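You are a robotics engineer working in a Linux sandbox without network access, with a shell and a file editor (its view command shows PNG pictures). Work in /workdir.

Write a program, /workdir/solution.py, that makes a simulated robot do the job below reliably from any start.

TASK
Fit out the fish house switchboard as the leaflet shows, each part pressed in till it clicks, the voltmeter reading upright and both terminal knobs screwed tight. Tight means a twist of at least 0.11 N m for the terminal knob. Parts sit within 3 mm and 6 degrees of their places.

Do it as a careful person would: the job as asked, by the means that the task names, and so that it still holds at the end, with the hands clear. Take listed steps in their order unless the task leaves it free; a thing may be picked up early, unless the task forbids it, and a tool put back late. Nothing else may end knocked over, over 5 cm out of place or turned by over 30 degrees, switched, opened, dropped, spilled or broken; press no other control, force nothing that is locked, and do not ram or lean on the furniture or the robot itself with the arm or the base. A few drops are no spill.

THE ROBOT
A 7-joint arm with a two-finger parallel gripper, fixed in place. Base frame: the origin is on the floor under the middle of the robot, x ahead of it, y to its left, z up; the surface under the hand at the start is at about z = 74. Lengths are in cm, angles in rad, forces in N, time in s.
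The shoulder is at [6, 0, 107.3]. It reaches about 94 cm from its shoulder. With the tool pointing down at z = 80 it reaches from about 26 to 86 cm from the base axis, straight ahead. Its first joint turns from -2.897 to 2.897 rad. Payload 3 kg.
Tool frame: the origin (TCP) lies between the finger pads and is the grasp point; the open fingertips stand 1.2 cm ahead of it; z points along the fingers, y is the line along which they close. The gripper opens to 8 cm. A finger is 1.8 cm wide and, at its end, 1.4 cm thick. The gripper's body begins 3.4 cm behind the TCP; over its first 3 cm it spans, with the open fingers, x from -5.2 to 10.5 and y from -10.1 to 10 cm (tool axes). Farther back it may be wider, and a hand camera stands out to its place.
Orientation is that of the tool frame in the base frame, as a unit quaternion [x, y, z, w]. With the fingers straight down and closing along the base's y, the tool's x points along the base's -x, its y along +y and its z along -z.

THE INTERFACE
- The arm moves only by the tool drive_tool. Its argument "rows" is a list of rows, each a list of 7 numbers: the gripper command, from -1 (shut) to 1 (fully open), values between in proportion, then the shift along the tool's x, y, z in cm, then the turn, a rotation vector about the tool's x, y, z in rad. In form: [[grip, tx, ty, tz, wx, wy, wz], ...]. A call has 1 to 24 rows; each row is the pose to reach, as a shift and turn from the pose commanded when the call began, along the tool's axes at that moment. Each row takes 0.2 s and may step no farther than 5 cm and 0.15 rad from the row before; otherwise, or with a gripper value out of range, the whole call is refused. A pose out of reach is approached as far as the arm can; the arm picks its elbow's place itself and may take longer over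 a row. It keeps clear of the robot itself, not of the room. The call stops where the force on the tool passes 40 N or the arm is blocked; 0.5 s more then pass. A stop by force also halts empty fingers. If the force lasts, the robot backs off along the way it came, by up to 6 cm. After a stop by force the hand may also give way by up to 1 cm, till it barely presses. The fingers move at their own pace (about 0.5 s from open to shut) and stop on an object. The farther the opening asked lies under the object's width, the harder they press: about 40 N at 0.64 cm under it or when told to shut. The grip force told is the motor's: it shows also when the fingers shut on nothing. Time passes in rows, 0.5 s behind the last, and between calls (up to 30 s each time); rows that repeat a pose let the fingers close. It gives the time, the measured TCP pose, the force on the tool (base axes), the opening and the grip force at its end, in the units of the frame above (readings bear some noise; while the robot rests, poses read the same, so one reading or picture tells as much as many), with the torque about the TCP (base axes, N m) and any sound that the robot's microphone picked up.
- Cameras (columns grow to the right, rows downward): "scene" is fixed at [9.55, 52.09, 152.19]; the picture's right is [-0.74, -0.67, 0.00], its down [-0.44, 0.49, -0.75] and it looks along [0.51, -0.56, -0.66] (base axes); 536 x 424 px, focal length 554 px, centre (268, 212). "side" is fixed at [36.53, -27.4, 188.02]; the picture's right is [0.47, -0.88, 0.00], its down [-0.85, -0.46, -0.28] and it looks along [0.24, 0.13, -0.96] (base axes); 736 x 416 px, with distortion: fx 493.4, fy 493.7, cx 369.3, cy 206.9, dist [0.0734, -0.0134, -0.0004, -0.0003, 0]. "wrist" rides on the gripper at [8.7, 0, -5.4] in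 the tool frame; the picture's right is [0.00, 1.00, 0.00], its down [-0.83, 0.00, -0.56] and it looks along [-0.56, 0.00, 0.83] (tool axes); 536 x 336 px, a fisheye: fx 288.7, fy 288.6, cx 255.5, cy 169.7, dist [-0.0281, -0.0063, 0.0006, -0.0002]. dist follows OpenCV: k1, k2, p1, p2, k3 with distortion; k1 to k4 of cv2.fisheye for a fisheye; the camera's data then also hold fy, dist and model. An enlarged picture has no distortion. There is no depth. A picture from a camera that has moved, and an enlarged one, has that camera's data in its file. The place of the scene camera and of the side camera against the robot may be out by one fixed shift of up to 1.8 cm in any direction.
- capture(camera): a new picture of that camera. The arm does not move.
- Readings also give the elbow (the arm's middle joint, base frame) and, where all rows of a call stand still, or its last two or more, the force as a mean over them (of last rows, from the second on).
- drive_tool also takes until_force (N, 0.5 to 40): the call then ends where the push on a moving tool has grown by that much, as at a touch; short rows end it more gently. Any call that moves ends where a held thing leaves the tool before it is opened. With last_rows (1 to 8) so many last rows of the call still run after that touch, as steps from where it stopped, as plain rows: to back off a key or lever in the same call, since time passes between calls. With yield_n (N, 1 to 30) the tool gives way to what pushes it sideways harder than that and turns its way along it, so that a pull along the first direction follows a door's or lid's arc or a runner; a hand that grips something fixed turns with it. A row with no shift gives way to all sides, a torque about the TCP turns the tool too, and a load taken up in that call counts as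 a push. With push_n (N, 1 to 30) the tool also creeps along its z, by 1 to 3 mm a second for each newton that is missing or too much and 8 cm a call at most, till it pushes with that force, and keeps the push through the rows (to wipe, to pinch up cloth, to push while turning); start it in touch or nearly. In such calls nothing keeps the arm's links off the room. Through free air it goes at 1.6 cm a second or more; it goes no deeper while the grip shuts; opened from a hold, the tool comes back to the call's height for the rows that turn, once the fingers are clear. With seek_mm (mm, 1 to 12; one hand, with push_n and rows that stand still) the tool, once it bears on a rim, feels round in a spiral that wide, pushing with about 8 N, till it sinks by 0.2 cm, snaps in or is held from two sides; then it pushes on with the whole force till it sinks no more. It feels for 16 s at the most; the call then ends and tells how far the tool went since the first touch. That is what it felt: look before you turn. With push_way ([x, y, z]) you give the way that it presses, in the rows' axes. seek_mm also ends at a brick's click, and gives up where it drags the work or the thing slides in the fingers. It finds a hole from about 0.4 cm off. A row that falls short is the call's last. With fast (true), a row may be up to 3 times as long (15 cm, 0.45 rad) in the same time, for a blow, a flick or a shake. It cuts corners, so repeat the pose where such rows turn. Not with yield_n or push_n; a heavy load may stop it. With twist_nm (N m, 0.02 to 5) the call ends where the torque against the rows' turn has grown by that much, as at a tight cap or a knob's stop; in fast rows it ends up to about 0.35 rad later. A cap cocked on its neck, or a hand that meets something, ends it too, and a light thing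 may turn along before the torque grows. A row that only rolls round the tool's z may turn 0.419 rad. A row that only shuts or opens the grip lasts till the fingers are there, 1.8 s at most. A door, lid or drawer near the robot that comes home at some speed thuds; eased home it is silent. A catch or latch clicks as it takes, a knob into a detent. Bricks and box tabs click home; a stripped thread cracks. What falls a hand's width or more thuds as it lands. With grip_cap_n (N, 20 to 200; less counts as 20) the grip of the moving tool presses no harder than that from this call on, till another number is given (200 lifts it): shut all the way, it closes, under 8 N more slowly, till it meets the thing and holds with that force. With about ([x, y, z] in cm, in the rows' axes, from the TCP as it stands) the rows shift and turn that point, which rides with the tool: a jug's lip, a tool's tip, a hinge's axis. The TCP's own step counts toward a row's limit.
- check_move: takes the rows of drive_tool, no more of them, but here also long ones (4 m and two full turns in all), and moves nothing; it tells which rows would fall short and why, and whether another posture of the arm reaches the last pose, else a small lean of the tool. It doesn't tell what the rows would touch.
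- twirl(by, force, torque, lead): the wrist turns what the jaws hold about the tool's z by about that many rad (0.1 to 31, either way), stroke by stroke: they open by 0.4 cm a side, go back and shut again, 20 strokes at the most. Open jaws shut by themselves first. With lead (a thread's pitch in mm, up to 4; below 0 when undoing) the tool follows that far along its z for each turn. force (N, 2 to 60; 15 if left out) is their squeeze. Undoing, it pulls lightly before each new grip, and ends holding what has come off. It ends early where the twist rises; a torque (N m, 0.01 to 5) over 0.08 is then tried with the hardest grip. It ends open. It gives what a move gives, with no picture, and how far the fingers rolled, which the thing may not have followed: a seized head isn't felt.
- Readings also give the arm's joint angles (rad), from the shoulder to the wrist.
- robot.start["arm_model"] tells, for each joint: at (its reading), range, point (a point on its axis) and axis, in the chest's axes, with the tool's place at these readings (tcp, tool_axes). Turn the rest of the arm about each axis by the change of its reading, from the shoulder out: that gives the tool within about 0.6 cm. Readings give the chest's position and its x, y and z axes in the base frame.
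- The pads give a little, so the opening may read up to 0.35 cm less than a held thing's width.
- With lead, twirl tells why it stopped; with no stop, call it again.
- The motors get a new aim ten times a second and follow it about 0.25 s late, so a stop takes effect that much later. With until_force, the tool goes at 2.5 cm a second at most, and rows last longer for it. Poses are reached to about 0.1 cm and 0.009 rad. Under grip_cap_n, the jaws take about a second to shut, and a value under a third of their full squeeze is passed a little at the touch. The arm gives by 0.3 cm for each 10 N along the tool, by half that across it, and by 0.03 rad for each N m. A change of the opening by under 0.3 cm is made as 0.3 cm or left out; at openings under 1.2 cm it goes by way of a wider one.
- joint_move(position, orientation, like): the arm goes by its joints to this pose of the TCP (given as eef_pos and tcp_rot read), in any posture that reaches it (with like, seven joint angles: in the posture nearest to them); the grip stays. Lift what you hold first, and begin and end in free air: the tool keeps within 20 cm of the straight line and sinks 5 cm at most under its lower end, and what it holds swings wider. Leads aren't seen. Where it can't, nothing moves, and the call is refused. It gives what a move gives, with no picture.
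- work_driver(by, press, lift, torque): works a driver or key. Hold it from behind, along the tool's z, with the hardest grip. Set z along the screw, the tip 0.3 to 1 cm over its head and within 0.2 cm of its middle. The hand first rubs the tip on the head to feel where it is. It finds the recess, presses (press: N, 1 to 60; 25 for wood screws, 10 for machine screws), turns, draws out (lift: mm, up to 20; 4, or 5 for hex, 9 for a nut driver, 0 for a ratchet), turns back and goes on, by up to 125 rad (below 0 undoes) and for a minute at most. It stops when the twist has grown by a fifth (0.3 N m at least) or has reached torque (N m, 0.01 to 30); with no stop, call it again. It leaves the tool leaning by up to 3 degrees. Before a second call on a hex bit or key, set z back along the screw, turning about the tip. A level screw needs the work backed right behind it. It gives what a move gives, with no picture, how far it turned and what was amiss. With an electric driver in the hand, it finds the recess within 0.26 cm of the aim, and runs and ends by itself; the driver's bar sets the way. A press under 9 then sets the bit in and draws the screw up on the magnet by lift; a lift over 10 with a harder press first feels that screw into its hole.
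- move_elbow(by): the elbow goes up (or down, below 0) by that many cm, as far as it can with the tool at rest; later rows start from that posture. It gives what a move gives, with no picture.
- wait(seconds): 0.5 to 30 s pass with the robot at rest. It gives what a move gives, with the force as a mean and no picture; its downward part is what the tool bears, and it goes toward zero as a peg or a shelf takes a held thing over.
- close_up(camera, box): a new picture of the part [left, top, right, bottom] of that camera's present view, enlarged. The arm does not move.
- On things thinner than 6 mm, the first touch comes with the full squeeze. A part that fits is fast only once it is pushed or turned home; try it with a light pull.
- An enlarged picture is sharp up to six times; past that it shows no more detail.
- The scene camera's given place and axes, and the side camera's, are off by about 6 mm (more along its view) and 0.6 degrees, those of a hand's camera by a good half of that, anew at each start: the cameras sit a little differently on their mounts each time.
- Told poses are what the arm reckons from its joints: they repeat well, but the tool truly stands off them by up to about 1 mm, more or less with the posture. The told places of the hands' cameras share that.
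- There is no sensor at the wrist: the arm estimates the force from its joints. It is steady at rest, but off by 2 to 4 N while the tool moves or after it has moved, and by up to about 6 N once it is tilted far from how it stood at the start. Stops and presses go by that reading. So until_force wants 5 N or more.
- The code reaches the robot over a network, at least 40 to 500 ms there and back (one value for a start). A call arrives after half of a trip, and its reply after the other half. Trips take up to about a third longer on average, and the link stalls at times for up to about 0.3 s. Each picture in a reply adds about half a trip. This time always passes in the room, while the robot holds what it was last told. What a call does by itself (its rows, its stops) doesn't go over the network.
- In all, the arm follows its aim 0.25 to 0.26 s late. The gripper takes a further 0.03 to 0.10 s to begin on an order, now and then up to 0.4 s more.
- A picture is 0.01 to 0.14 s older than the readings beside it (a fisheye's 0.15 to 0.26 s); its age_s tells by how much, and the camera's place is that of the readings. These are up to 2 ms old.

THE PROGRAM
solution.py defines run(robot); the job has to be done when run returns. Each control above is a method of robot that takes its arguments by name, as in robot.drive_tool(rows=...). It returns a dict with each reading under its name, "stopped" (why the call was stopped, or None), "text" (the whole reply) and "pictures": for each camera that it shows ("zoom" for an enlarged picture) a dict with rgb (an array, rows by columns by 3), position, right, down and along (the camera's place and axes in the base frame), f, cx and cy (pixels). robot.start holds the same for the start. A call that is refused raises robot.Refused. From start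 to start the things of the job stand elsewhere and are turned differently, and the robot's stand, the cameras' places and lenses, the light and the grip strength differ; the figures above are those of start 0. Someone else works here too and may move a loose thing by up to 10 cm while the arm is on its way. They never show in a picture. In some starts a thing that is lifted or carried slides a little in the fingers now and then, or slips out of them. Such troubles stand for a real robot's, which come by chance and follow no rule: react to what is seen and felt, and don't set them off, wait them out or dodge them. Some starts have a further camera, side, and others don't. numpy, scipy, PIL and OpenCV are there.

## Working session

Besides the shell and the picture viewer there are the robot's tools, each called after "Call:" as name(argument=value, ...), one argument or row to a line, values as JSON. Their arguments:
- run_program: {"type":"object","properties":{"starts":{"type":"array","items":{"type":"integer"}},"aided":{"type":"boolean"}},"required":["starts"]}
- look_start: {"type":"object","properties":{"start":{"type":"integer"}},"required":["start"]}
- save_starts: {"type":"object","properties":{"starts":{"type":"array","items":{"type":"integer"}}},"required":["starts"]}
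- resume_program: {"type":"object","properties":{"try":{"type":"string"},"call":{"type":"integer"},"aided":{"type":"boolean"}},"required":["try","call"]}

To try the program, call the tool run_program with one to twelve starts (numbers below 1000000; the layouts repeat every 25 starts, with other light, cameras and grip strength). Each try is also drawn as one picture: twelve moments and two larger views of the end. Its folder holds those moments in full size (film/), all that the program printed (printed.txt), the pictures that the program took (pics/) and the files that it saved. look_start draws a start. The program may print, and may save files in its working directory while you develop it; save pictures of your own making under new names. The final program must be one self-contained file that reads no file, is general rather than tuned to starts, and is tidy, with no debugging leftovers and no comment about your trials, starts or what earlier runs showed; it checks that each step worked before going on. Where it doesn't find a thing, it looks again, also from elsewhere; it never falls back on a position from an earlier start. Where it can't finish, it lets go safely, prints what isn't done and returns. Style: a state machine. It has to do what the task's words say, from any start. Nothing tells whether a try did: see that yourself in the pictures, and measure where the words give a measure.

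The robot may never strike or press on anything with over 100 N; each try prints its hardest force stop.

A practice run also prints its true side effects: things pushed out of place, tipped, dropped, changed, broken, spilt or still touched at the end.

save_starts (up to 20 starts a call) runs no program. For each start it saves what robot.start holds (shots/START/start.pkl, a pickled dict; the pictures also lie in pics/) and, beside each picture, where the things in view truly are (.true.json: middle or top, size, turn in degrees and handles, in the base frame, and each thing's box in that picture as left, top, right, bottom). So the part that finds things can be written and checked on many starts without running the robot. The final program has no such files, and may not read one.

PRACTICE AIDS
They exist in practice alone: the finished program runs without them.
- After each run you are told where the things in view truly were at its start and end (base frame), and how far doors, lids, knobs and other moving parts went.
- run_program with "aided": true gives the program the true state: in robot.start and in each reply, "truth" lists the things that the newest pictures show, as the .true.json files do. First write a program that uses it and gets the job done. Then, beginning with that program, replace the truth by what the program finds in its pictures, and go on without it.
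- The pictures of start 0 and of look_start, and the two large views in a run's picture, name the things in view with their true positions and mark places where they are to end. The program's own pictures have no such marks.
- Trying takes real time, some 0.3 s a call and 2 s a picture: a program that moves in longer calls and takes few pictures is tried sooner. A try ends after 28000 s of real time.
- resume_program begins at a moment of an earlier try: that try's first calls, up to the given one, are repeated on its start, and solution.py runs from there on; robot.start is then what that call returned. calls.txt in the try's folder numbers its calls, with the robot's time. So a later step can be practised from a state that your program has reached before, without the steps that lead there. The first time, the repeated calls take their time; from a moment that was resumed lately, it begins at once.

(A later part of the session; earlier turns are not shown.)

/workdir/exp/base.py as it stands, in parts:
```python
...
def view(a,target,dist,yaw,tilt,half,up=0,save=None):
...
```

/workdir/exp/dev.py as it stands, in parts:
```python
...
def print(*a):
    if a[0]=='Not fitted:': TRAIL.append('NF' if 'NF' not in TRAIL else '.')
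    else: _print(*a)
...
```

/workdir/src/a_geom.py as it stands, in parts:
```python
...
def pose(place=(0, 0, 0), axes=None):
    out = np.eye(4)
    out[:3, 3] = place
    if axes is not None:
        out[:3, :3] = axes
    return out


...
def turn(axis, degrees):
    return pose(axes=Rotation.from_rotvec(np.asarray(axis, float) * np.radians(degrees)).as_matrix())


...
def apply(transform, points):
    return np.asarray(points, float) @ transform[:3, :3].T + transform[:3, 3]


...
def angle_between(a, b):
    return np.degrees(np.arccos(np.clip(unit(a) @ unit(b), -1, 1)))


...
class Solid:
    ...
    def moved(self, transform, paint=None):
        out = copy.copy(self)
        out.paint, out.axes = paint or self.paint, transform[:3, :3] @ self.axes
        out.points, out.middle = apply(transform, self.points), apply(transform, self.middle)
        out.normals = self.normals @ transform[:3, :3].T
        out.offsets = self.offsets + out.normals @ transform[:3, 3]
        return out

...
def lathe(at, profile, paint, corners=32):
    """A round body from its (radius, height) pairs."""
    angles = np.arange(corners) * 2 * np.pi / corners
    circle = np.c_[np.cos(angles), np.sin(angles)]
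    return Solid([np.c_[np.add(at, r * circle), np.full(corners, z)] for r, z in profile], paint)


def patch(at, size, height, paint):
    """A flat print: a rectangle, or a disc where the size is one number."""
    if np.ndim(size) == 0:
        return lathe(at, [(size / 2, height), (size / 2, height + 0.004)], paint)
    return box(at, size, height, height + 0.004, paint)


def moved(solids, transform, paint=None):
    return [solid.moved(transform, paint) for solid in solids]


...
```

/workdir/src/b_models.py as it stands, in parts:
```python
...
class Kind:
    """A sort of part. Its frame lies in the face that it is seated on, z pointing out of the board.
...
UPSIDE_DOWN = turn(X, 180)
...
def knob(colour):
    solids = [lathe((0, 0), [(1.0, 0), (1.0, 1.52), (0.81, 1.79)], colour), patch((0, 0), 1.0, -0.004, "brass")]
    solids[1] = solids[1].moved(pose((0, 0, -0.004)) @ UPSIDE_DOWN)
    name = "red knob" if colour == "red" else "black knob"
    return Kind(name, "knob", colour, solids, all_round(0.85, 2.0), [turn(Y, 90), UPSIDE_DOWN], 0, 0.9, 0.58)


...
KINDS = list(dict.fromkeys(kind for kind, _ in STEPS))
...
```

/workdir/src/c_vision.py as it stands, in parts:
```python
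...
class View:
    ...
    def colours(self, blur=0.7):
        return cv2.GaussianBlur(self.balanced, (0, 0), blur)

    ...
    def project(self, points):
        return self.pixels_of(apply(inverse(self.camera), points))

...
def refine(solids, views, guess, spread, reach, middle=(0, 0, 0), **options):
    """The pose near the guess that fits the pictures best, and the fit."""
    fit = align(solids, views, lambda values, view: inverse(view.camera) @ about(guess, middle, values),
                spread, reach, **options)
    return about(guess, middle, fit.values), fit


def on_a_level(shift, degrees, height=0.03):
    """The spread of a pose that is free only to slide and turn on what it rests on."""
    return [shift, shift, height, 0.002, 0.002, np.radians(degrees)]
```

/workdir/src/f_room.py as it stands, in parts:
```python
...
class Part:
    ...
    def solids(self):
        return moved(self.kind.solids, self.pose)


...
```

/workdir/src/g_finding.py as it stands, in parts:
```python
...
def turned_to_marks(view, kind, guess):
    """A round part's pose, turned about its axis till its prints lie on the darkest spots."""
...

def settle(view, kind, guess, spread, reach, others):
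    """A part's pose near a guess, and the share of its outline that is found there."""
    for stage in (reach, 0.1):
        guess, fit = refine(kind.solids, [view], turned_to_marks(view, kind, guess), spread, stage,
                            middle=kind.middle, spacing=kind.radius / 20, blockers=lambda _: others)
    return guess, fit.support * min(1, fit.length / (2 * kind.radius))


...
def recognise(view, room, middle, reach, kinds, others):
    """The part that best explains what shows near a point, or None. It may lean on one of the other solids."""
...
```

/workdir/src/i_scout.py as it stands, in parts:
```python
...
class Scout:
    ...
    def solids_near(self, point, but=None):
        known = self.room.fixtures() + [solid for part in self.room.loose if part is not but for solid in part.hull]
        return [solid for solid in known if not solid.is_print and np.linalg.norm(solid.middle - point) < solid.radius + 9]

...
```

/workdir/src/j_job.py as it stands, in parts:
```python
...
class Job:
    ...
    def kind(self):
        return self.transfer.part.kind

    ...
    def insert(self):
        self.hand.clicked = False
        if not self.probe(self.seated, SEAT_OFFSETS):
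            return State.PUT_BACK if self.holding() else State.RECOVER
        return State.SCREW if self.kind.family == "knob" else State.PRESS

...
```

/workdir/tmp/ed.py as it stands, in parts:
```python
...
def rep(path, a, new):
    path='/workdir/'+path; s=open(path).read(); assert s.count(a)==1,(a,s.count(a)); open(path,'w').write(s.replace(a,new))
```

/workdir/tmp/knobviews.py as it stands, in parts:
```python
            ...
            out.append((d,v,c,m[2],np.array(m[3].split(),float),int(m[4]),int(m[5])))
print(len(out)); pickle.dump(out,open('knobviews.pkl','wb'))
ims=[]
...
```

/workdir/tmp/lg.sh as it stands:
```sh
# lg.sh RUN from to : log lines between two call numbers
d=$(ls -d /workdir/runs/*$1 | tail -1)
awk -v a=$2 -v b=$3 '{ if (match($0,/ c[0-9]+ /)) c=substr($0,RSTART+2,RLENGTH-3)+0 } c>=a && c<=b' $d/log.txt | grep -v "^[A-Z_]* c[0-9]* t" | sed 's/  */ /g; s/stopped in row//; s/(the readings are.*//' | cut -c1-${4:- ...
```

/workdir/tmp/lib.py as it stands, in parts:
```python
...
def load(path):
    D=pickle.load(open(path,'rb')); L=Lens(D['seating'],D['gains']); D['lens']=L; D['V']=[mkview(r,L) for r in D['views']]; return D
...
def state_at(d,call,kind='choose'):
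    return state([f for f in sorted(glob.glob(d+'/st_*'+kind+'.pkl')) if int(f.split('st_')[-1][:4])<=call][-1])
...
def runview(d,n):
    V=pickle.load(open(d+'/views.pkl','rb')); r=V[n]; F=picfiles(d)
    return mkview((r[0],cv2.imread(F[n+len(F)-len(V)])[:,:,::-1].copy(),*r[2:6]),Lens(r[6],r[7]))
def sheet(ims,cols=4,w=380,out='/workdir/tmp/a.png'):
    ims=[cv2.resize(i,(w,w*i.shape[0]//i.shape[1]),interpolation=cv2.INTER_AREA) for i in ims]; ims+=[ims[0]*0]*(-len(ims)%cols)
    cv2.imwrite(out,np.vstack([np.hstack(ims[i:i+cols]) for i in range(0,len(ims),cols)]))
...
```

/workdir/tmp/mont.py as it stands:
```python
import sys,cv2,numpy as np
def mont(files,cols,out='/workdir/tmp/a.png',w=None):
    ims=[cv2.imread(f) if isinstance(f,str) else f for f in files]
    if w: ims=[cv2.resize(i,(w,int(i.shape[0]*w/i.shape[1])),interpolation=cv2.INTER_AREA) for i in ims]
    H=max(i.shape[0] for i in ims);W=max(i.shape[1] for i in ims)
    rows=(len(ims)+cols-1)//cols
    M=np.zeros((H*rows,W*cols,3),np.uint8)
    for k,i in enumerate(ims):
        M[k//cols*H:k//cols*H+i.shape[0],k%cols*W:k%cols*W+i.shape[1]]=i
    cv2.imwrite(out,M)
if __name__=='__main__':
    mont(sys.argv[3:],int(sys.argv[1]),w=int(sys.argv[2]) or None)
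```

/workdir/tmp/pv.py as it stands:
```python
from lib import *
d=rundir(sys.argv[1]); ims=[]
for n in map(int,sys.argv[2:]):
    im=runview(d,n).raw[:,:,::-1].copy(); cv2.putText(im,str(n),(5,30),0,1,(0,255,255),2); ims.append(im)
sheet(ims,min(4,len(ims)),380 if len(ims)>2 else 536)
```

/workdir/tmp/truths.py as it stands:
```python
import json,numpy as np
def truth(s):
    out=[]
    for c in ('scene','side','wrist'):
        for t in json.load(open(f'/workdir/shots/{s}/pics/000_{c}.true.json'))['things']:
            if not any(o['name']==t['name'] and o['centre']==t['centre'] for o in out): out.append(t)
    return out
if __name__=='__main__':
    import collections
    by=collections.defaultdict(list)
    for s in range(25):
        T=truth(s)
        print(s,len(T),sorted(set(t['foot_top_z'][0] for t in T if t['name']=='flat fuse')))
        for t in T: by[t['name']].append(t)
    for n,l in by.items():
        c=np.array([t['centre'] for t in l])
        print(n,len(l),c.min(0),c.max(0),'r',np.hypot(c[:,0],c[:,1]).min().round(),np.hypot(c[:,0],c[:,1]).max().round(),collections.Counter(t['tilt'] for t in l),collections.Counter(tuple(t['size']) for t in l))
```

View /workdir/tmp/a.png

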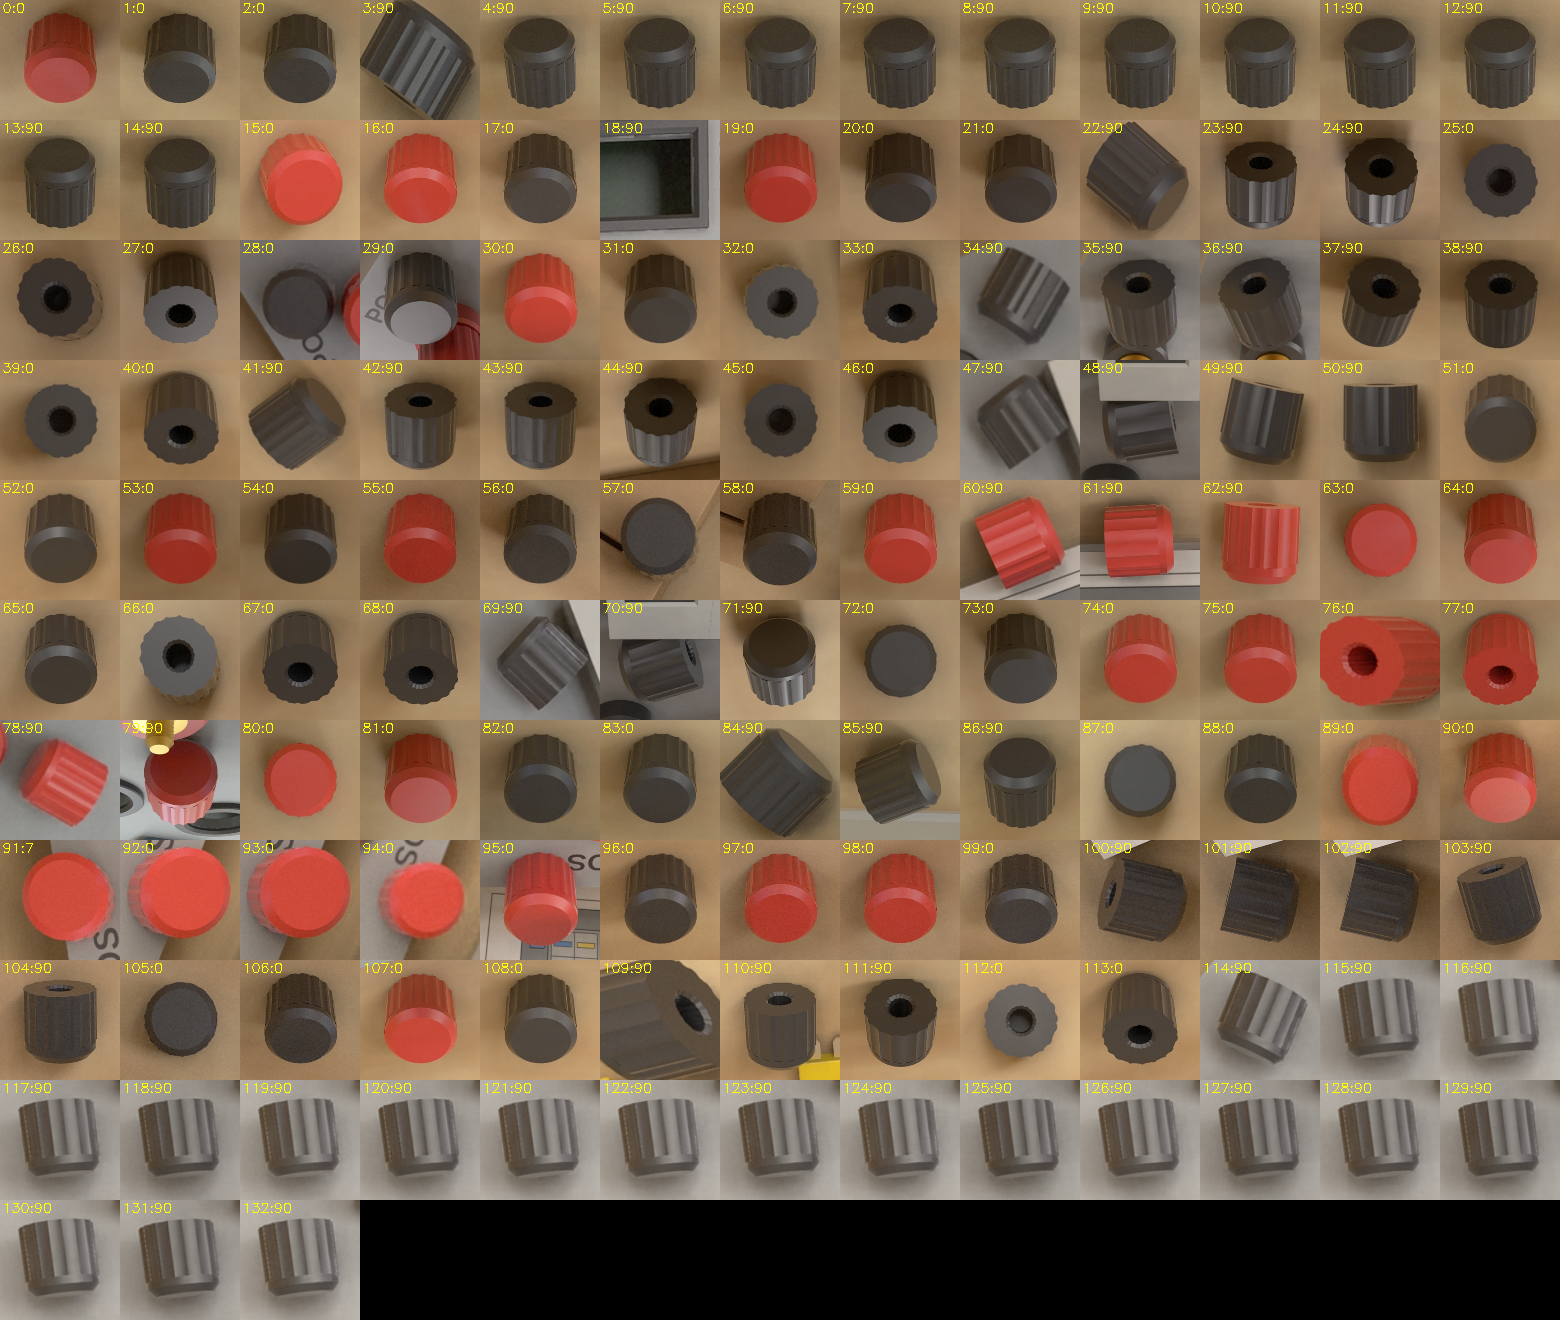

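```bash
cd /workdir; sh tmp/lg.sh 036_start59 172 215 200; cat src/h_planner.py
```

```text
 c172 t451 rows 1 at [ 70.07 -23.72 84.42] err [ 0.04 0.03 -0.02] 0.0 F [ 1. -0.5 -0.6] w 3.34 
 >> 1 black knob [ 70.15 -23.78 80.44] sl0 y45 -> board [ 70.15 -23.78 78.97] tilt 0 width 2.0
 c173 t453 swing at [ 70.14 -23.82 83.77] err [-0.01 -0.05 0.02] q [-0.4 0.7 0. 1.7 -0. 0.8 -1.1] dq 0.01 w 3.34 
 c175 look v60 [ 70.15 -23.78 80.44] 2.842022727080283
 recognise at [ 70.15 -23.78 80.44] -> None
 look_again black knob [ 70.15 -23.78 80.44] sl0 y45 -> None 0.20
 c176 t458 rows 1 at [ 70.16 -23.79 83.75] err [ 0.01 -0.02 0. ] 0.3 F [ 0.2 -1.2 0. ] w 7.99 
 c177 t460 swing at [ 74.53 -20.2 95.56] err [ 0.02 -0.04 -0.02] q [-0.2 0.8 -0. 1.1 -0.3 1.5 -0.8] dq 0.00 w 7.99 
 c179 look v61
 c180 t464 swing at [ 72.74 -18.26 91.77] err [-0.03 0.01 -0.02] q [-0.2 0.8 -0. 1.3 -0.3 1.4 -0.8] dq 0.01 w 7.99 
 c182 look v62
 c183 look v63 [ 68.45 -21.98 78.17] 8
 recognise at [ 68.45 -21.98 78.17] -> black knob [ 66.86 -24.79 79.16] sl90 y17
 >> 1 black knob [ 66.86 -24.79 79.16] sl90 y17 -> bench [74.09 11.76 74.97] tilt -12 width 2.0
 c184 t470 rows 1 at [ 72.75 -18.27 91.78] err [-0.02 0. -0.01] 0.2 F [ 0.9 -1.3 0.2] w 3.29 
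 c185 t472 swing at [ 66.78 -24.82 82.22] err [ 0.01 -0.01 -0.01] q [-0.4 0.6 0. 1.9 0.3 0.5 -0.9] dq 0.01 w 3.29 
 c187 look v64 [ 66.86 -24.79 79.16] 2.842022727080283
 recognise at [ 66.86 -24.79 79.16] -> None
 look_again black knob [ 66.86 -24.79 79.16] sl90 y17 -> None 0.39
 c188 t479 rows 1 at [ 66.79 -24.79 82.23] err [0.02 0.02 0. ] 0.3 F [ 0.4 -0.3 0.3] w 7.97 
 c189 t482 swing at [ 72.49 -24.03 95.6 ] err [ 0.02 -0.02 0.02] q [-0.3 1. -0. 0.8 -0.2 1.7 -0.4] dq 0.02 w 7.97 
 c191 look v65
 c192 look v66 [ 58.59 -40.54 74.97] 6.471314153444452
 recognise at [ 58.59 -40.54 74.97] -> None
 c193 t487 swing at [ 74. -20.96 91.78] err [-0.04 -0.03 -0.01] q [-0.2 1. -0. 0.8 -0.2 1.7 -0.4] dq 0.01 w 7.97 
 c195 look v67
 c196 look v68 [ 68.45 -21.98 78.17] 8
 recognise at [ 68.45 -21.98 78.17] -> black knob [ 66.86 -24.8 79.16] sl90 y17
 >> 1 black knob [ 66.86 -24.8 79.16] sl90 y17 -> bench [ 38.08 -51.78 74.97] tilt -24 width 2.0
 c197 t493 rows 1 at [ 74.04 -20.95 91.81] err [ 0. -0.02 0.02] 0.3 F [ 0.5 -1.5 -0.4] w 3.29 
 c198 t496 swing at [ 66.7 -24.88 82.34] err [-0.02 -0.04 0.01] q [-0.4 0.6 0.1 2. 0.8 0.3 -1.4] dq 0.03 w 3.29 
 c200 look v69 [ 66.86 -24.8 79.16] 2.842022727080283
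 recognise at [ 66.86 -24.8 79.16] -> None
 look_again black knob [ 66.86 -24.8 79.16] sl90 y17 -> None 0.25
 c201 t503 rows 1 at [ 66.74 -24.89 82.35] err [ 0.02 -0.05 0.02] 0.1 F [ 0.9 -0.3 -0.1] w 7.97 
 c202 t506 swing at [ 72.41 -24.1 95.57] err [-0.06 -0.07 -0.01] q [-0.3 1. -0. 0.8 -0.2 1.7 -0.4] dq 0.02 w 7.97 
 c204 look v70
 c205 look v71 [ 58.56 -43.58 74.97] 3.1369697304980964
 recognise at [ 58.56 -43.58 74.97] -> None
 c206 look v72 [ 58.55 -39.08 74.97] 3.699918769601794
 recognise at [ 58.55 -39.08 74.97] -> None
 c207 look v73 [ 58.59 -35.88 74.97] 3
 recognise at [ 58.59 -35.88 74.97] -> None
 c208 t514 swing at [ 74.05 -20.95 91.83] err [ 0.01 -0.02 0.04] q [-0.2 1. -0. 0.8 -0.2 1.7 -0.4] dq 0.01 w 7.97 
 c210 look v74
 c211 look v75 [ 68.45 -21.98 78.17] 8
 recognise at [ 68.45 -21.98 78.17] -> black knob [ 66.84 -24.81 79.16] sl90 y17
 >> 1 black knob [ 66.84 -24.81 79.16] sl90 y17 -> bench [ 38.08 -51.78 74.97] tilt -24 width 2.0
 c212 t519 rows 1 at [ 74.03 -20.93 91.79] err [-0.01 -0. 0. ] 0.1 F [ 0.9 -1.2 -0.3] w 3.29 
 c213 t522 swing at [ 66.68 -24.9 82.42] err [-0.03 -0.04 0.09] q [-0.4 0.6 0.1 2. 0.8 0.3 -1.4] dq 0.03 w 3.29 
 c215 look v76 [ 66.84 -24.81 79.16] 2.842022727080283
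 recognise at [ 66.84 -24.81 79.16] -> None
 look_again black knob [ 66.84 -24.81 79.16] sl90 y17 -> None 0.18
# ---------------------------------------------------------------- planning

PAD = np.array(list(itertools.product(np.linspace(-PAD_HALF, PAD_HALF, 19), np.linspace(-PAD_HALF, TIP, 22))))
LOOSE_TILTS, FITTING_TILTS = (0, 6, 12, 18, 24, 32, 44, 47, 50, -6, -12, -24), (0, 8, 16, -8, 24)
SHORTFALLS = (0, 8, 16, 24, 30)
THIN, JAW_PLAY, RELEASE = 0.45, 1.3, 0.85


@dataclass
class Grasp:
    """A tool pose for taking a part at some spot. Its width is None where the jaws meet the part askew."""
    tool: np.ndarray
    spot: np.ndarray
    width: float
    opening: float
    cost: float


@dataclass
class Transfer:
    """One journey of a part, onto the "board", the "rack" or the "bench", and how many will follow it."""
    part: Part
    grasp: Grasp
    goal: np.ndarray
    onto: str
    cost: float
    to_follow: int

    @property
    def held(self):
        """The part's pose in the tool's frame."""
        return inverse(self.grasp.tool) @ self.part.pose


def tools_of(grasps):
    return np.reshape([grasp.tool for grasp in grasps], (-1, 4, 4))


def pinch(spot, across, up, tilt, rise, clearance):
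    """The tool pose whose pads cover a spot that lies so high over a floor, with their corners clear of that floor."""
    ahead = np.cross(up, across)
    sine, cosine = np.sin(np.radians(tilt)), np.cos(np.radians(tilt))
    heights = PAD @ (sine, -cosine)
    lift = max(clearance - heights.min(), rise - heights.mean())
    covering = PAD[heights + lift < max(2 * rise, clearance + THIN)]
    place = spot + (lift - rise) * up - (covering @ (cosine, sine)).mean() * ahead
    return pose(place, np.c_[ahead, across, -up]) @ turn(Y, tilt)


def fitting_grasps(part, tilt):
    """Grasps from above that leave free all that goes into the board."""
    return [Grasp(part.pose @ pinch(grip.height * Z, side * grip.axis, Z, tilt, grip.height, grip.height - 0.35),
                  apply(part.pose, grip.height * Z), grip.width, min(grip.width + JAW_PLAY, FULL_OPENING), 0)
            for grip in part.kind.grips if grip.firm for side in (1, -1)]


def loose_grasps(part, yaws=()):
    """Grasps with level jaws: at the part's grips and, askew, across its middle along the given headings."""
    corners, floor = apply(part.pose, part.kind.points), part.floor
    lines = [(part.pose[:3, :3] @ grip.axis, apply(part.pose, grip.height * Z), grip.width) for grip in part.kind.grips]
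    lines = [(unit(across * (1, 1, 0)), spot, width) for across, spot, width in lines if abs(across[2]) < 0.14]
    lines += [(turn(Z, yaw)[:3, 0], part.middle, None) for yaw in yaws]
    grasps = []
    for (across, spot, width), side, tilt in itertools.product(lines, (1, -1), LOOSE_TILTS):
        rise = spot[2] - floor
        span = 2 * np.abs((corners - spot) @ across).max()
        tool = pinch(spot, side * across, Z, tilt, rise, 0 if rise < THIN else 0.2)
        cost = abs(tilt) / 25 + (0 if width else 4 + 3 * span / part.kind.radius)
        if span < FULL_OPENING - 0.5:
            grasps.append(Grasp(tool, spot, width, min(span + JAW_PLAY, FULL_OPENING), cost))
    return grasps


def scant_grasps(part, grasps):
    """The grasps with less play in the jaws, and shifted every way in which the pads' rims still catch the part."""
    floor, top = part.floor, apply(part.pose, part.kind.points)[:, 2].max()
    can_rise = top - floor > 1.4 and not (part.kind.is_round and 25 < part.slant < 155)
    heights = np.arange(floor + 0.025, top, 0.05)
    scant = []
    for grasp, rise in itertools.product(grasps, (0, 1) if can_rise else (0,)):
        lifted = raised(grasp.tool, rise * (top - 0.8 - FINGER_BLOCKS.lowest(grasp.tool[None])[0]))
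        ahead, line = np.cross(Z, lifted[:3, 1]), grasp.spot * (1, 1, 0) + np.outer(heights, Z)
        for shift in np.arange(-1.25, 1.3, 0.25):
            on_pad = (line - lifted[:3, 3] - shift * ahead) @ lifted[:3, :3]
            covered = 0.05 * ((np.abs(on_pad[:, 0]) < PAD_HALF - 0.1) & (np.abs(on_pad[:, 2]) < TIP - 0.05)).sum()
            if covered >= min(0.5, 0.45 * (top - floor)):
                scant.append(Grasp(pose(shift * ahead) @ lifted, grasp.spot, None if rise else grasp.width,
                                   grasp.opening - JAW_PLAY / 2, grasp.cost + 4 * abs(shift) + rise))
    return scant


def turned_over(part, grasp, slant, height):
    """The part, turned about the jaws' line to a slant and set on z = 0; None if the hand would hit a floor that much lower.

    A squat part, or one that is laid down, may be let go short of that slant and of the floor: it topples the rest of the way.
    """
    across, axis = grasp.tool[:3, 1], part.pose[:3, 2]
    whole = wrapped(slant - np.degrees(np.arctan2(np.cross(Z, axis) @ across, axis[2])))
    topples = slant != 0 or part.kind.family in ("knob", "cover")
    for short in SHORTFALLS if topples else SHORTFALLS[:1]:
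        attitude = part.kind.settled(turn(across, whole - np.sign(whole) * short) @ pose(axes=part.pose[:3, :3]))
        tool = (attitude @ inverse(part.pose) @ grasp.tool)[None]
        fall = max(0, -FINGER_BLOCKS.lowest(tool)[0] - height)
        if fall < (0.4 if topples else 0.05) and BODY_BLOCKS.lowest(tool)[0] + height + fall > 0.2 * topples:
            return raised(attitude, fall)
    return None


class Planner:
    """Works out a part's next journey.

    An upright part is fitted. One that lies is first stood up, a fuse in the rack, and one on its head is
    first laid down. A part that can't be taken in the way that this needs is first shifted to a better spot.
    """

    def __init__(self, pilot):
        self.pilot, self.room = pilot, pilot.room
        self.failed, self.tried, self.taken = [], [], []

    def next_journey(self, parts, seat):
        """The journey that brings one of the parts nearest to the seat, or None."""
        plans = [plan for plan in (self.plan(part, seat) for part in parts) if plan]
        if plans:
            return min(plans, key=lambda plan: 20 * plan.to_follow + plan.cost)
        shifts = (self.shifting(part, self.room.obstacles([part])) for part in parts)
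        return self.clearing(parts, seat) or next(filter(None, shifts), None)

    def plan(self, part, seat, without=()):
        """The part's next journey, with the likeliest sort of grasp that serves, or None."""
        world = self.room.obstacles([part, *without])
        if part.slant < 25:
            tilts = FITTING_TILTS[:1] if part.kind.family == "knob" else FITTING_TILTS
            choices = (self.fittings(part, seat, tilt, world) for tilt in tilts)
        else:
            choices = (self.turnings(part, self.grasps(part, scant), world) for scant in (False, True))
        for onward in filter(None, choices):
            for best in self.best_grasps(part, [t.grasp for t in onward], world, [t.cost for t in onward]):
                return onward[best]
            shift = None if self.room.is_in_slot(part) else self.shifting(part, world, onward)
            if shift:
                return shift
        return None

    def clearing(self, parts, seat):
        """A journey that takes another part out of the way of one of these."""
        for part in parts:
            spots = [part.middle] + [self.room.rack[:3, 3]] * (part.kind.family == "fuse")
            others = sorted((other for other in self.room.loose if other is not part),
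                            key=lambda other: np.linalg.norm(np.subtract(spots, other.middle), axis=1).min())[:6]
            for count in range(1, len(others) + 1):
                wanted = self.plan(part, seat, others[:count])
                if wanted:
                    poses = (wanted.grasp.tool, wanted.goal @ inverse(wanted.held))
                    kept = [solid for tool in poses for solid in moved(HAND_BODY + fingers(wanted.grasp.opening), tool)]
                    kept = Blocks(kept)
                    for other in sorted(others[:count], key=lambda other: kept.gaps_to(Blocks(other.kind.hull), other.pose[None])):
                        transfer = self.shifting(other, self.room.obstacles([other]), kept_free=kept)
                        if transfer:
                            return transfer
        return None

    def reachable(self, tools, gaps, costs, world, wanted=1):
        """The indices of the cheapest few poses that have room for the hand and that the arm gets to from above."""
        order = np.argsort(costs + 2 * np.maximum(1.2 - gaps, 0))
        order, found = order[((gaps > 0.15) & self.pilot.arm.within_span(tools))[order]], []
        for batch in np.array_split(order, len(order) // 80 + 1) if len(order) else []:
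            both = np.concatenate([tools[batch], self.pilot.hover(tools[batch])])
            found += list(batch[self.pilot.arm_fits(both, world).reshape(2, -1).all(0)])
            if len(found) >= wanted:
                break
        return found[:wanted]

    def grasps(self, part, scant, yaws=()):
        """The loose grasps in which the hand keeps clear of the part itself and of what it rests on."""
        grasps = loose_grasps(part, yaws)
        grasps = scant_grasps(part, grasps) if scant else grasps
        tools, openings = tools_of(grasps), [grasp.opening for grasp in grasps]
        itself = Blocks(part.solids)
        gaps = np.where(np.less(openings, FULL_OPENING), itself.gaps_to(BODY_BLOCKS, tools),
                        self.pilot.hand_gaps(tools, openings, itself))
        gaps = np.minimum(gaps, BODY_BLOCKS.lowest(tools) - part.floor)
        return [grasp for grasp, gap in zip(grasps, gaps) if gap > 0.18]

    def best_grasps(self, part, grasps, world, costs, wanted=1, spare=0.15):
        """The indices of the cheapest few grasps that can be made where the part is."""
        if not grasps:
            return []
        tools, openings = tools_of(grasps), [grasp.opening for grasp in grasps]
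        lift = pose(0.45 * Z * (part.floor > self.room.bench + 0.5))
        gaps = self.pilot.hand_gaps(lift @ tools, openings, world) + 0.05 - spare
        costs = np.array(costs) + self.pilot.efforts(tools)
        for tool in self.failed:
            unlike = (np.abs(tools - tool)[:, :3] / (1, 1, 1, 5)).max((1, 2))
            costs += 6 * (unlike < 0.3) + 6 * (unlike < 0.05)
        return self.reachable(tools, gaps, costs, world, wanted)

    def fittings(self, part, seat, tilt, world):
        """All grasps of that tilt with which the upright part could be put on its seat."""
        goals = np.array([seat @ turn(Z, yaw) for yaw in range(0, 360, part.kind.repeat or 45)])
        options = []
        for grasp in fitting_grasps(part, tilt):
            tools = goals @ inverse(part.pose) @ grasp.tool
            gaps = self.pilot.hand_gaps(pose(0.3 * Z) @ tools, grasp.width + RELEASE, world)
            costs = self.pilot.efforts(tools, grasp.tool) + np.maximum(0.8 - gaps, 0) + abs(tilt)
            options += [Transfer(part, grasp, goals[i], "board", costs[i], 0)
                        for i in self.reachable(tools, gaps, costs, world)]
        return options

    def turnings(self, part, grasps, world):
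        """Those of the grasps with which the part could be stood up or, from its head, laid down."""
        kind, options = part.kind, []
        slants = [0] if part.slant < 135 else np.multiply((1, -1), angle_between(kind.rests[1][:3, 2], Z))
        for grasp, slant in itertools.product(grasps, slants):
            into_rack = kind.family == "fuse" and slant == 0
            attitude = turned_over(part, grasp, slant, (RACK_HEIGHT - kind.depth) * into_rack)
            if attitude is None:
                continue
            option = (self.placing(part, grasp, self.rack_goals(part), "rack", world, 0.6) if into_rack
                      else self.placing(part, grasp, self.bench_goals(kind, attitude, world), "bench", world))
            if option:
                on_edge = kind.family == "fuse" and abs(attitude[2, 0]) > 0.7
                option.cost += grasp.cost + abs(abs(slant) - angle_between(attitude[:3, 2], Z)) / 5 + 10 * on_edge
                options.append(option)
        return options

    def shifting(self, part, world, onward=(), kept_free=None):
        """A journey over the bench, to a spot where one of the onward journeys can begin."""
        goals = self.bench_goals(part.kind, part.kind.settled(pose(axes=part.pose[:3, :3])), world)
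        if kept_free:
            goals = goals[kept_free.gaps_to(Blocks(part.kind.hull), goals) > 2]
        if onward:
            good = set()
            for transfer in sorted(onward, key=lambda transfer: transfer.cost)[::len(onward) // 4 + 1]:
                tools = goals @ inverse(transfer.held)
                gaps = np.minimum(world.gaps_to(BODY_BLOCKS, tools), world.gaps_to(FINGER_BLOCKS, tools) - 1) - 1.3
                good.update(self.reachable(tools, gaps, self.detours(part, goals), world, 60))
            goals = goals[sorted(good)]
        for scant in (False, True) if len(goals) else ():
            grasps = self.grasps(part, scant, heading(self.room.board[:3, 0]) + np.arange(0, 180, 10))
            for i in self.best_grasps(part, grasps, world, [grasp.cost for grasp in grasps], 8, 0 if scant else 0.15):
                transfer = self.placing(part, grasps[i], goals, "bench", world)
                if transfer:
                    transfer.to_follow = 1 + scant + max([0] + [other.to_follow for other in onward])
                    return transfer
        return None

    def putting_back(self, transfer, held):
        """The journey to a free spot of the bench for a part in the jaws, turned as it was taken."""
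        part, world = transfer.part, self.room.obstacles()
        attitude = pose(axes=transfer.grasp.tool[:3, :3] @ held[:3, :3])
        part = Part(part.kind, pose(self.pilot.hand.aim[:3, 3]) @ attitude)
        grasp = Grasp(part.pose @ inverse(held), part.middle, transfer.grasp.width, transfer.grasp.opening, 0)
        return self.placing(part, grasp, self.bench_goals(part.kind, part.kind.settled(attitude), world), "bench", world, 0.4)

    def rack_goals(self, part):
        goals = [self.room.rack @ pose((*slot, 0)) @ turn(Z, yaw) for slot in RACK_SLOTS for yaw in (0, 180)]
        return np.reshape([goal for goal in goals if all(np.linalg.norm(other.middle - goal[:3, 3]) > 3
                                                         for other in self.room.loose if other is not part)], (-1, 4, 4))

    def bench_goals(self, kind, attitude, world):
        """Poses in free spots of the bench, at a handy distance from the arm and away from the bench's edge."""
        spots = poses_from([self.room.on_bench(x, y) for x in range(-52, 53, 4) for y in range(-33, 12, 4)], np.eye(3))
        distances = np.linalg.norm(spots[:, :2, 3] - self.pilot.arm.shoulder[:2], axis=1)
        free = (distances > 43) & (distances < 72) & (world.gaps(spots[:, None], [kind.radius] * 3) > 2)
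        for place in self.taken:
            free &= np.linalg.norm(spots[:, :3, 3] - place, axis=1) > 14
        spots = spots[free]
        return (spots[:, None] @ np.array([turn(Z, yaw) @ attitude for yaw in range(0, 360, 30)])).reshape(-1, 4, 4)

    def detours(self, part, goals):
        """What each goal costs for being out of the way, too near the arm to be taken from above, or tried before."""
        places = (part.middle, self.room.board[:3, 3], self.pilot.arm.shoulder, *self.tried)
        there, onward, out, *tried = (np.linalg.norm((goals[:, :3, 3] - place)[:, :2], axis=1) for place in places)
        return (there + onward) / 20 + np.maximum(50 - out, 0) + sum(5 * (distance < 6) for distance in tried)

    def placing(self, part, grasp, goals, onto, world, short=0.0):
        """The journey to the best of the goals, or None. The hand may stop short of them by some height."""
        if not len(goals):
            return None
        tools = pose(short * Z) @ goals @ inverse(part.pose) @ grasp.tool
        gaps = self.pilot.hand_gaps(tools, grasp.opening, world) - 0.1
        costs = self.pilot.efforts(tools, grasp.tool) + self.detours(part, goals)
        for i in self.reachable(tools, gaps, costs, world):
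            return Transfer(part, grasp, goals[i], onto, costs[i] + 2 * max(1.2 - gaps[i], 0), 1 + (part.slant > 135))
        return None
```

```bash
cd /workdir/tmp; python pv.py 036_start59 62 63 64 69
```

```text
(no output)
```

View /workdir/tmp/a.png

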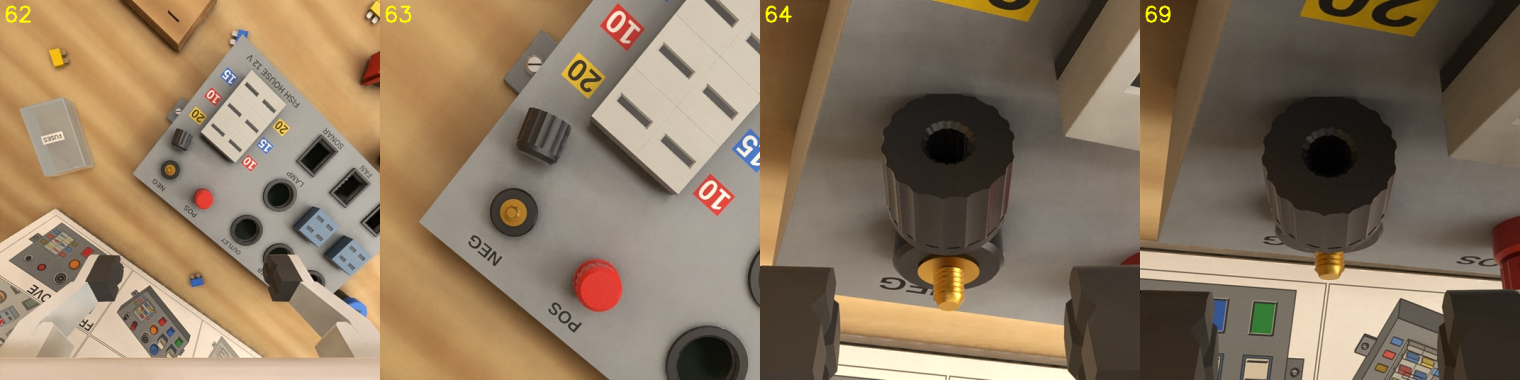

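```bash
cd /workdir/tmp; cat ed.py; cat > /tmp/e1.py <<'E'
import sys; sys.path.insert(0,'/workdir/tmp')
from ed import sub, rep
rep('src/b_models.py','''    solids = [lathe((0, 0), [(1.0, 0), (1.0, 1.52), (0.81, 1.79)], colour), patch((0, 0), 1.0, -0.004, "brass")]
    solids[1] = solids[1].moved(pose((0, 0, -0.004)) @ UPSIDE_DOWN)
''','''    solids = [lathe((0, 0), [(1.0, 0), (1.0, 1.52), (0.81, 1.79)], colour)]
''')
rep('src/g_finding.py','''def settle(view, kind, guess, spread, reach, others):
    """A part's pose near a guess, and the share of its outline that is found there."""
    for stage in (reach, 0.1):
        guess, fit = refine(kind.solids, [view], turned_to_marks(view, kind, guess), spread, stage,
''','''def turned_to_hole(view, kind, guess):
    """A knob's pose, turned end for end if the end that shows has a hole and shouldn't, or the other way round."""
    slant = angle_between(guess[:3, 2], view.eye - apply(guess, kind.middle))
    if abs(slant - 90) < 20:
        return guess
    end, ring = guess @ pose(kind.top * Z * (slant < 90)), [turn(Z, yaw)[:3, 0] for yaw in range(0, 360, 15)]
    where = view.project(apply(end, np.multiply.outer((0.1, 0.2, 0.3, 0.55, 0.65), ring))).astype(np.float32)
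    light = cv2.remap(view.colours(), where, None, cv2.INTER_LINEAR).max(2) + 4
    global RATIO
    RATIO = np.percentile(light[:3], 20) / np.median(light[3:])
    has_hole = np.percentile(light[:3], 20) < 0.75 * np.median(light[3:])
    return guess if has_hole == (slant > 90) else guess @ pose(kind.top * Z) @ UPSIDE_DOWN


def settle(view, kind, guess, spread, reach, others):
    """A part's pose near a guess, and the share of its outline that is found there."""
    turned = turned_to_hole if kind.family == "knob" else turned_to_marks
    for stage in (reach, 0.1):
        guess, fit = refine(kind.solids, [view], turned(view, kind, guess), spread, stage,
''')
E
python /tmp/e1.py; cat > knobtest.py <<'E'
from lib import *
out=pickle.load(open('knobviews.pkl','rb')); ims=[]
for i,(d,v,c,k,p,sl,y) in enumerate(out):
    if 5<i<15 or i>116: continue
    V=runview(d,v); j=state_at(d,c,'*'); room=j.room; kind=[x for x in KINDS if x.name==k][0]
    room.loose=[q for q in room.loose if q.kind is not kind]
    others=j.scout.solids_near(p); RATIO=9
    part=recognise(V,room,p,1.5,[kind],others)
    if part: turned_to_hole(V,kind,part.pose); s=settle(V,kind,part.pose,on_a_level(0.3,10),0.3,others)[1]
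    print(i,'None' if part is None else 'sl%.0f r%.2f s%.2f'%(part.slant,RATIO,s),end=' | ')
    q=V.project(p); r=1.7*V.f/np.linalg.norm(p-V.eye); im=V.raw[:,:,::-1].copy()
    if part:
        a=V.project(apply(part.pose,[(0,0,0),(0,0,1.8)])).astype(int); cv2.circle(im,tuple(a[1]),int(r/10),(0,255,0),-1); cv2.circle(im,tuple(a[0]),int(r/14),(255,0,255),-1)
    im=cv2.warpAffine(im,np.array([[60/r,0,60-q[0]*60/r],[0,60/r,60-q[1]*60/r]]),(120,120))
    im=(255*(im/255)**0.7).astype(np.uint8)
    cv2.putText(im,'%d'%(i),(2,12),0,0.45,(0,255,255),1); ims.append(im)
sheet(ims,13,120)
E
OMP_NUM_THREADS=1 python knobtest.py
```

```text
def sub(path, a, b, new):
    path='/workdir/'+path; s=open(path).read(); i=s.index(a); j=s.index(b,i) if b else len(s); open(path,'w').write(s[:i]+new+s[j:])
def rep(path, a, new):
    path='/workdir/'+path; s=open(path).read(); assert s.count(a)==1,(a,s.count(a)); open(path,'w').write(s.replace(a,new))
0 sl0 r9.00 s0.83 | 1 sl0 r9.00 s0.91 | 2 sl0 r9.00 s0.89 | 3 sl90 r9.00 s0.87 | 4 sl90 r9.00 s0.77 | 5 sl90 r9.00 s0.87 | 15 sl0 r9.00 s1.00 | 16 sl0 r9.00 s0.98 | 17 sl0 r9.00 s0.94 | 18 sl90 r9.00 s0.82 | 19 sl0 r9.00 s0.99 | 20 sl0 r9.00 s0.94 | 21 sl0 r9.00 s0.94 | 22 sl90 r9.00 s0.95 | 23 sl90 r9.00 s0.90 | 24 sl90 r9.00 s0.88 | 25 sl180 r9.00 s0.65 | 26 sl180 r9.00 s0.62 | 27 sl180 r9.00 s0.92 | 28 sl0 r9.00 s1.00 | 29 None | 30 sl0 r9.00 s0.99 | 31 sl0 r9.00 s0.94 | 32 sl180 r9.00 s0.54 | 33 sl180 r9.00 s0.85 | 34 sl90 r9.00 s0.79 | 35 None | 36 sl90 r9.00 s0.90 | 37 sl90 r9.00 s0.94 | 38 sl90 r9.00 s0.97 | 39 sl180 r9.00 s0.74 | 40 sl180 r9.00 s0.92 | 41 sl90 r9.00 s0.94 | 42 sl90 r9.00 s0.94 | 43 sl90 r9.00 s0.94 | 44 sl90 r9.00 s0.93 | 45 sl180 r9.00 s0.70 | 46 sl180 r9.00 s0.90 | 47 sl90 r9.00 s0.93 | 48 None | 49 sl90 r9.00 s0.90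 | 50 sl90 r9.00 s0.89 | 51 sl0 r9.00 s0.93 | 52 sl0 r9.00 s0.94 | 53 sl0 r9.00 s0.99 | 54 sl0 r9.00 s0.88 | 55 sl0 r9.00 s0.99 | 56 sl0 r9.00 s0.90 | 57 sl0 r9.00 s0.92 | 58 sl0 r9.00 s0.77 | 59 sl0 r9.00 s0.98 | 60 sl90 r9.00 s0.96 | 61 sl90 r9.00 s1.00 | 62 sl90 r9.00 s0.92 | 63 sl0 r9.00 s1.00 | 64 sl0 r9.00 s0.97 | 65 sl0 r9.00 s0.90 | 66 sl180 r9.00 s0.67 | 67 sl180 r9.00 s0.88 | 68 sl180 r9.00 s0.89 | 69 sl90 r9.00 s0.89 | 70 None | 71 sl90 r9.00 s0.89 | 72 sl0 r9.00 s1.00 | 73 sl0 r9.00 s0.94 | 74 sl0 r9.00 s0.95 | 75 sl0 r9.00 s0.99 | 76 sl180 r9.00 s0.94 | 77 sl180 r9.00 s0.96 | 78 sl90 r9.00 s0.94 | 79 sl90 r9.00 s0.87 | 80 sl0 r9.00 s1.00 | 81 sl0 r9.00 s0.99 | 82 sl0 r9.00 s0.92 | 83 sl0 r9.00 s0.83 | 84 sl90 r9.00 s0.91 | 85 sl90 r9.00 s0.80 | 86 sl90 r9.00 s0.92 | 87 sl0 r9.00 s0.88 | 88 sl0 r9.00 s0.87 | 89 sl0 r9.00 s0.86 | 90 sl0 r9.00 s0.97 | 91 sl109 r9.00 s0.41 | 92 sl0 r9.00 s0.59 | 93 sl0 r9.00 s0.60 | 94 sl0 r9.00 s1.00 | 95 None | 96 sl0 r9.00 s0.93 | 97 sl0 r9.00 s0.99 | 98 sl0 r9.00 s0.99 | 99 sl0 r9.00 s0.92 | 100 sl90 r9.00 s0.90 | 101 sl90 r9.00 s0.86 | 102 sl90 r9.00 s0.90 | 103 sl90 r9.00 s0.97 | 104 sl90 r9.00 s0.95 | 105 sl0 r9.00 s1.00 | 106 sl0 r9.00 s0.94 | 107 sl0 r9.00 s0.78 | 108 sl0 r9.00 s0.95 | 109 sl90 r9.00 s0.71 | 110 sl90 r9.00 s0.91 | 111 sl90 r9.00 s0.94 | 112 sl180 r9.00 s0.72 | 113 sl180 r9.00 s0.94 | 114 sl90 r9.00 s0.83 | 115 sl90 r9.00 s0.81 | 116 sl90 r9.00 s0.81 | 
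```

View /workdir/tmp/a.png

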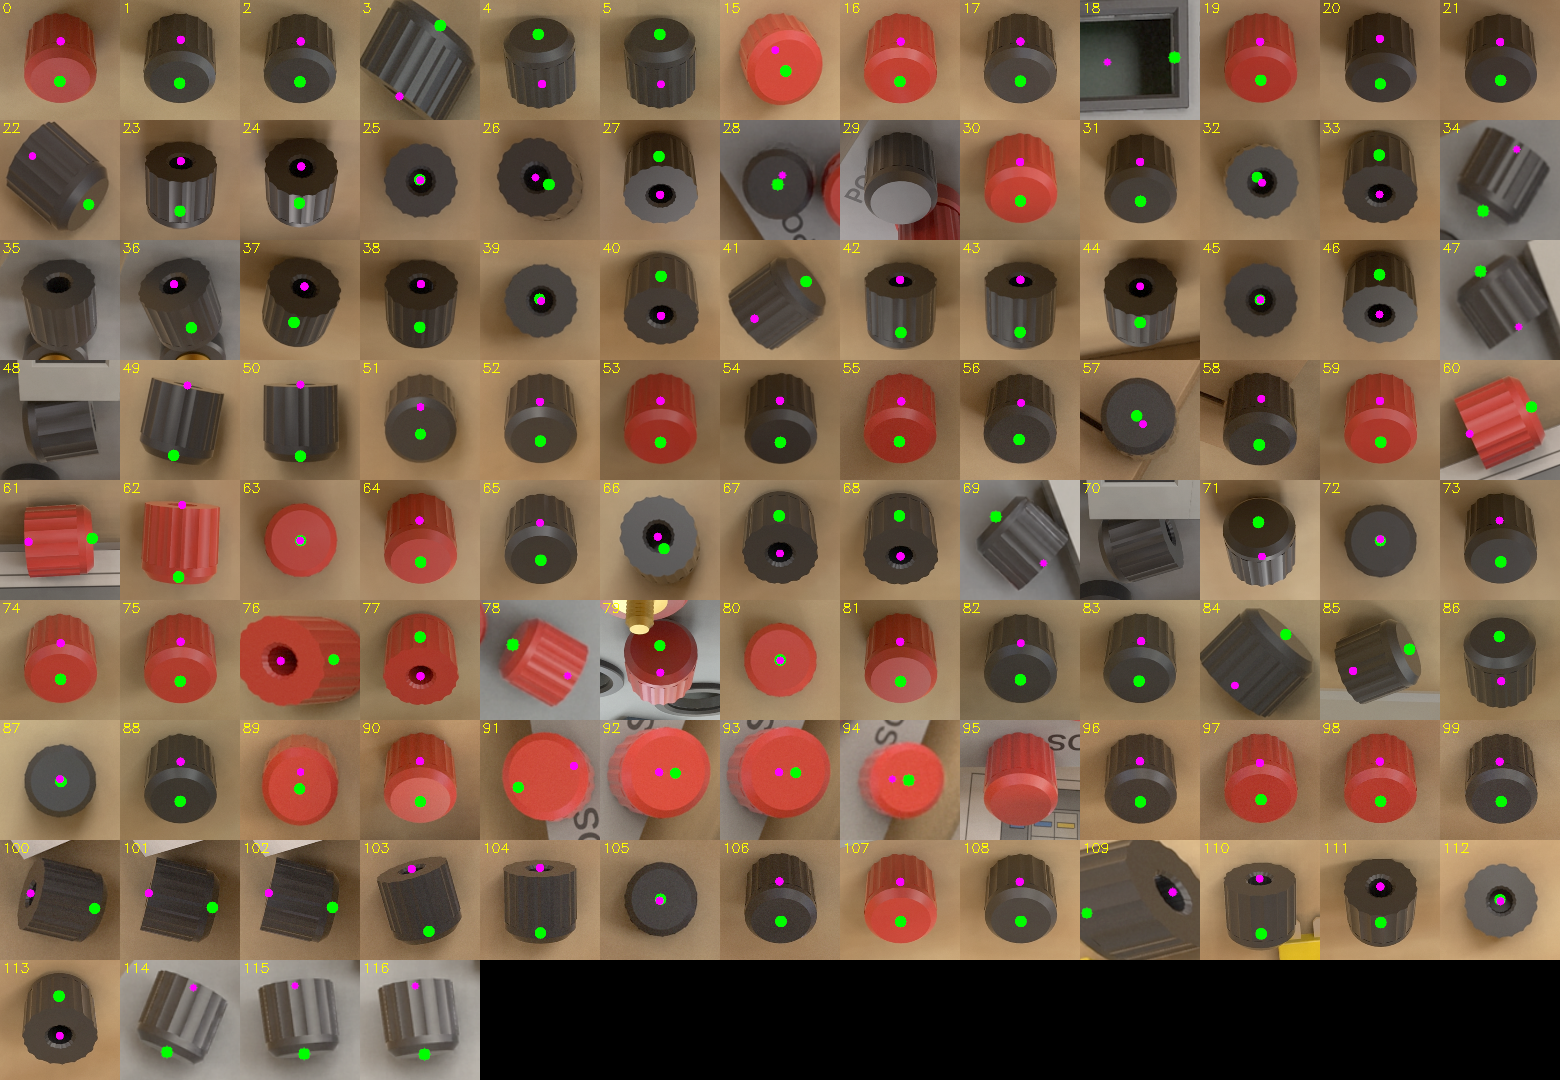

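```bash
cd /workdir/tmp; cat > knobtest2.py <<'E'
from lib import *
import lib
out=pickle.load(open('knobviews.pkl','rb')); data=[]
for i in [0,1,15,17,20,22,23,25,26,27,30,32,33,37,39,40,41,45,46,49,51,53,60,62,63,66,67,71,72,76,77,82,86,87,96,100,103,105,112,113]:
    d,v,c,k,p,sl,y=out[i]
    V=runview(d,v); j=state_at(d,c,'*'); room=j.room; kind=[x for x in KINDS if x.name==k][0]
    room.loose=[q for q in room.loose if q.kind is not kind]
    others=j.scout.solids_near(p); part=recognise(V,room,p,1.5,[kind],others); turned_to_hole(V,kind,part.pose)
    data.append((V,part,others)); print('%.2f'%lib.RATIO,end=' ')
print()
for r,h,r2,t in [(1,1.52,.81,1.79),(.98,1.52,.81,1.79),(.965,1.52,.81,1.79),(.95,1.52,.81,1.79),(.975,1.58,.81,1.79),(.975,1.55,.83,1.8),(.975,1.55,.8,1.8),(.975,1.55,.8,1.77)]:
    S=[]
    for V,part,others in data:
        k=Kind('k','knob',part.kind.colour,[lathe((0,0),[(r,0),(r,h),(r2,t)],part.kind.colour)],[],[],0,0,0)
        S.append(settle(V,k,part.pose,on_a_level(0.3,10),0.3,others)[1])
    print(r,h,r2,t,'%.3f'%np.mean(S),np.sort(S)[:6])
E
OMP_NUM_THREADS=1 python knobtest2.py
```

```text
0.99 0.95 0.99 0.99 0.99 0.91 0.15 0.20 0.15 0.05 0.98 0.13 0.10 0.15 0.19 0.10 0.99 0.22 0.06 0.81 1.00 1.00 0.86 0.92 1.00 0.09 0.13 0.91 0.99 0.29 0.29 0.98 0.98 0.99 1.00 0.95 0.91 0.98 0.23 0.12 
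1 1.52 0.81 1.79 0.886 [0.54 0.62 0.65 0.67 0.7  0.72]
0.98 1.52 0.81 1.79 0.896 [0.7  0.71 0.73 0.75 0.76 0.76]
0.965 1.52 0.81 1.79 0.777 [0.59 0.6  0.66 0.69 0.7  0.71]
0.95 1.52 0.81 1.79 0.697 [0.46 0.46 0.47 0.48 0.49 0.52]
0.975 1.58 0.81 1.79 0.919 [0.75 0.79 0.79 0.79 0.84 0.84]
0.975 1.55 0.83 1.8 0.881 [0.72 0.72 0.73 0.75 0.78 0.8 ]
0.975 1.55 0.8 1.8 0.905 [0.68 0.75 0.78 0.8  0.81 0.83]
0.975 1.55 0.8 1.77 0.877 [0.69 0.74 0.76 0.77 0.78 0.79]
```

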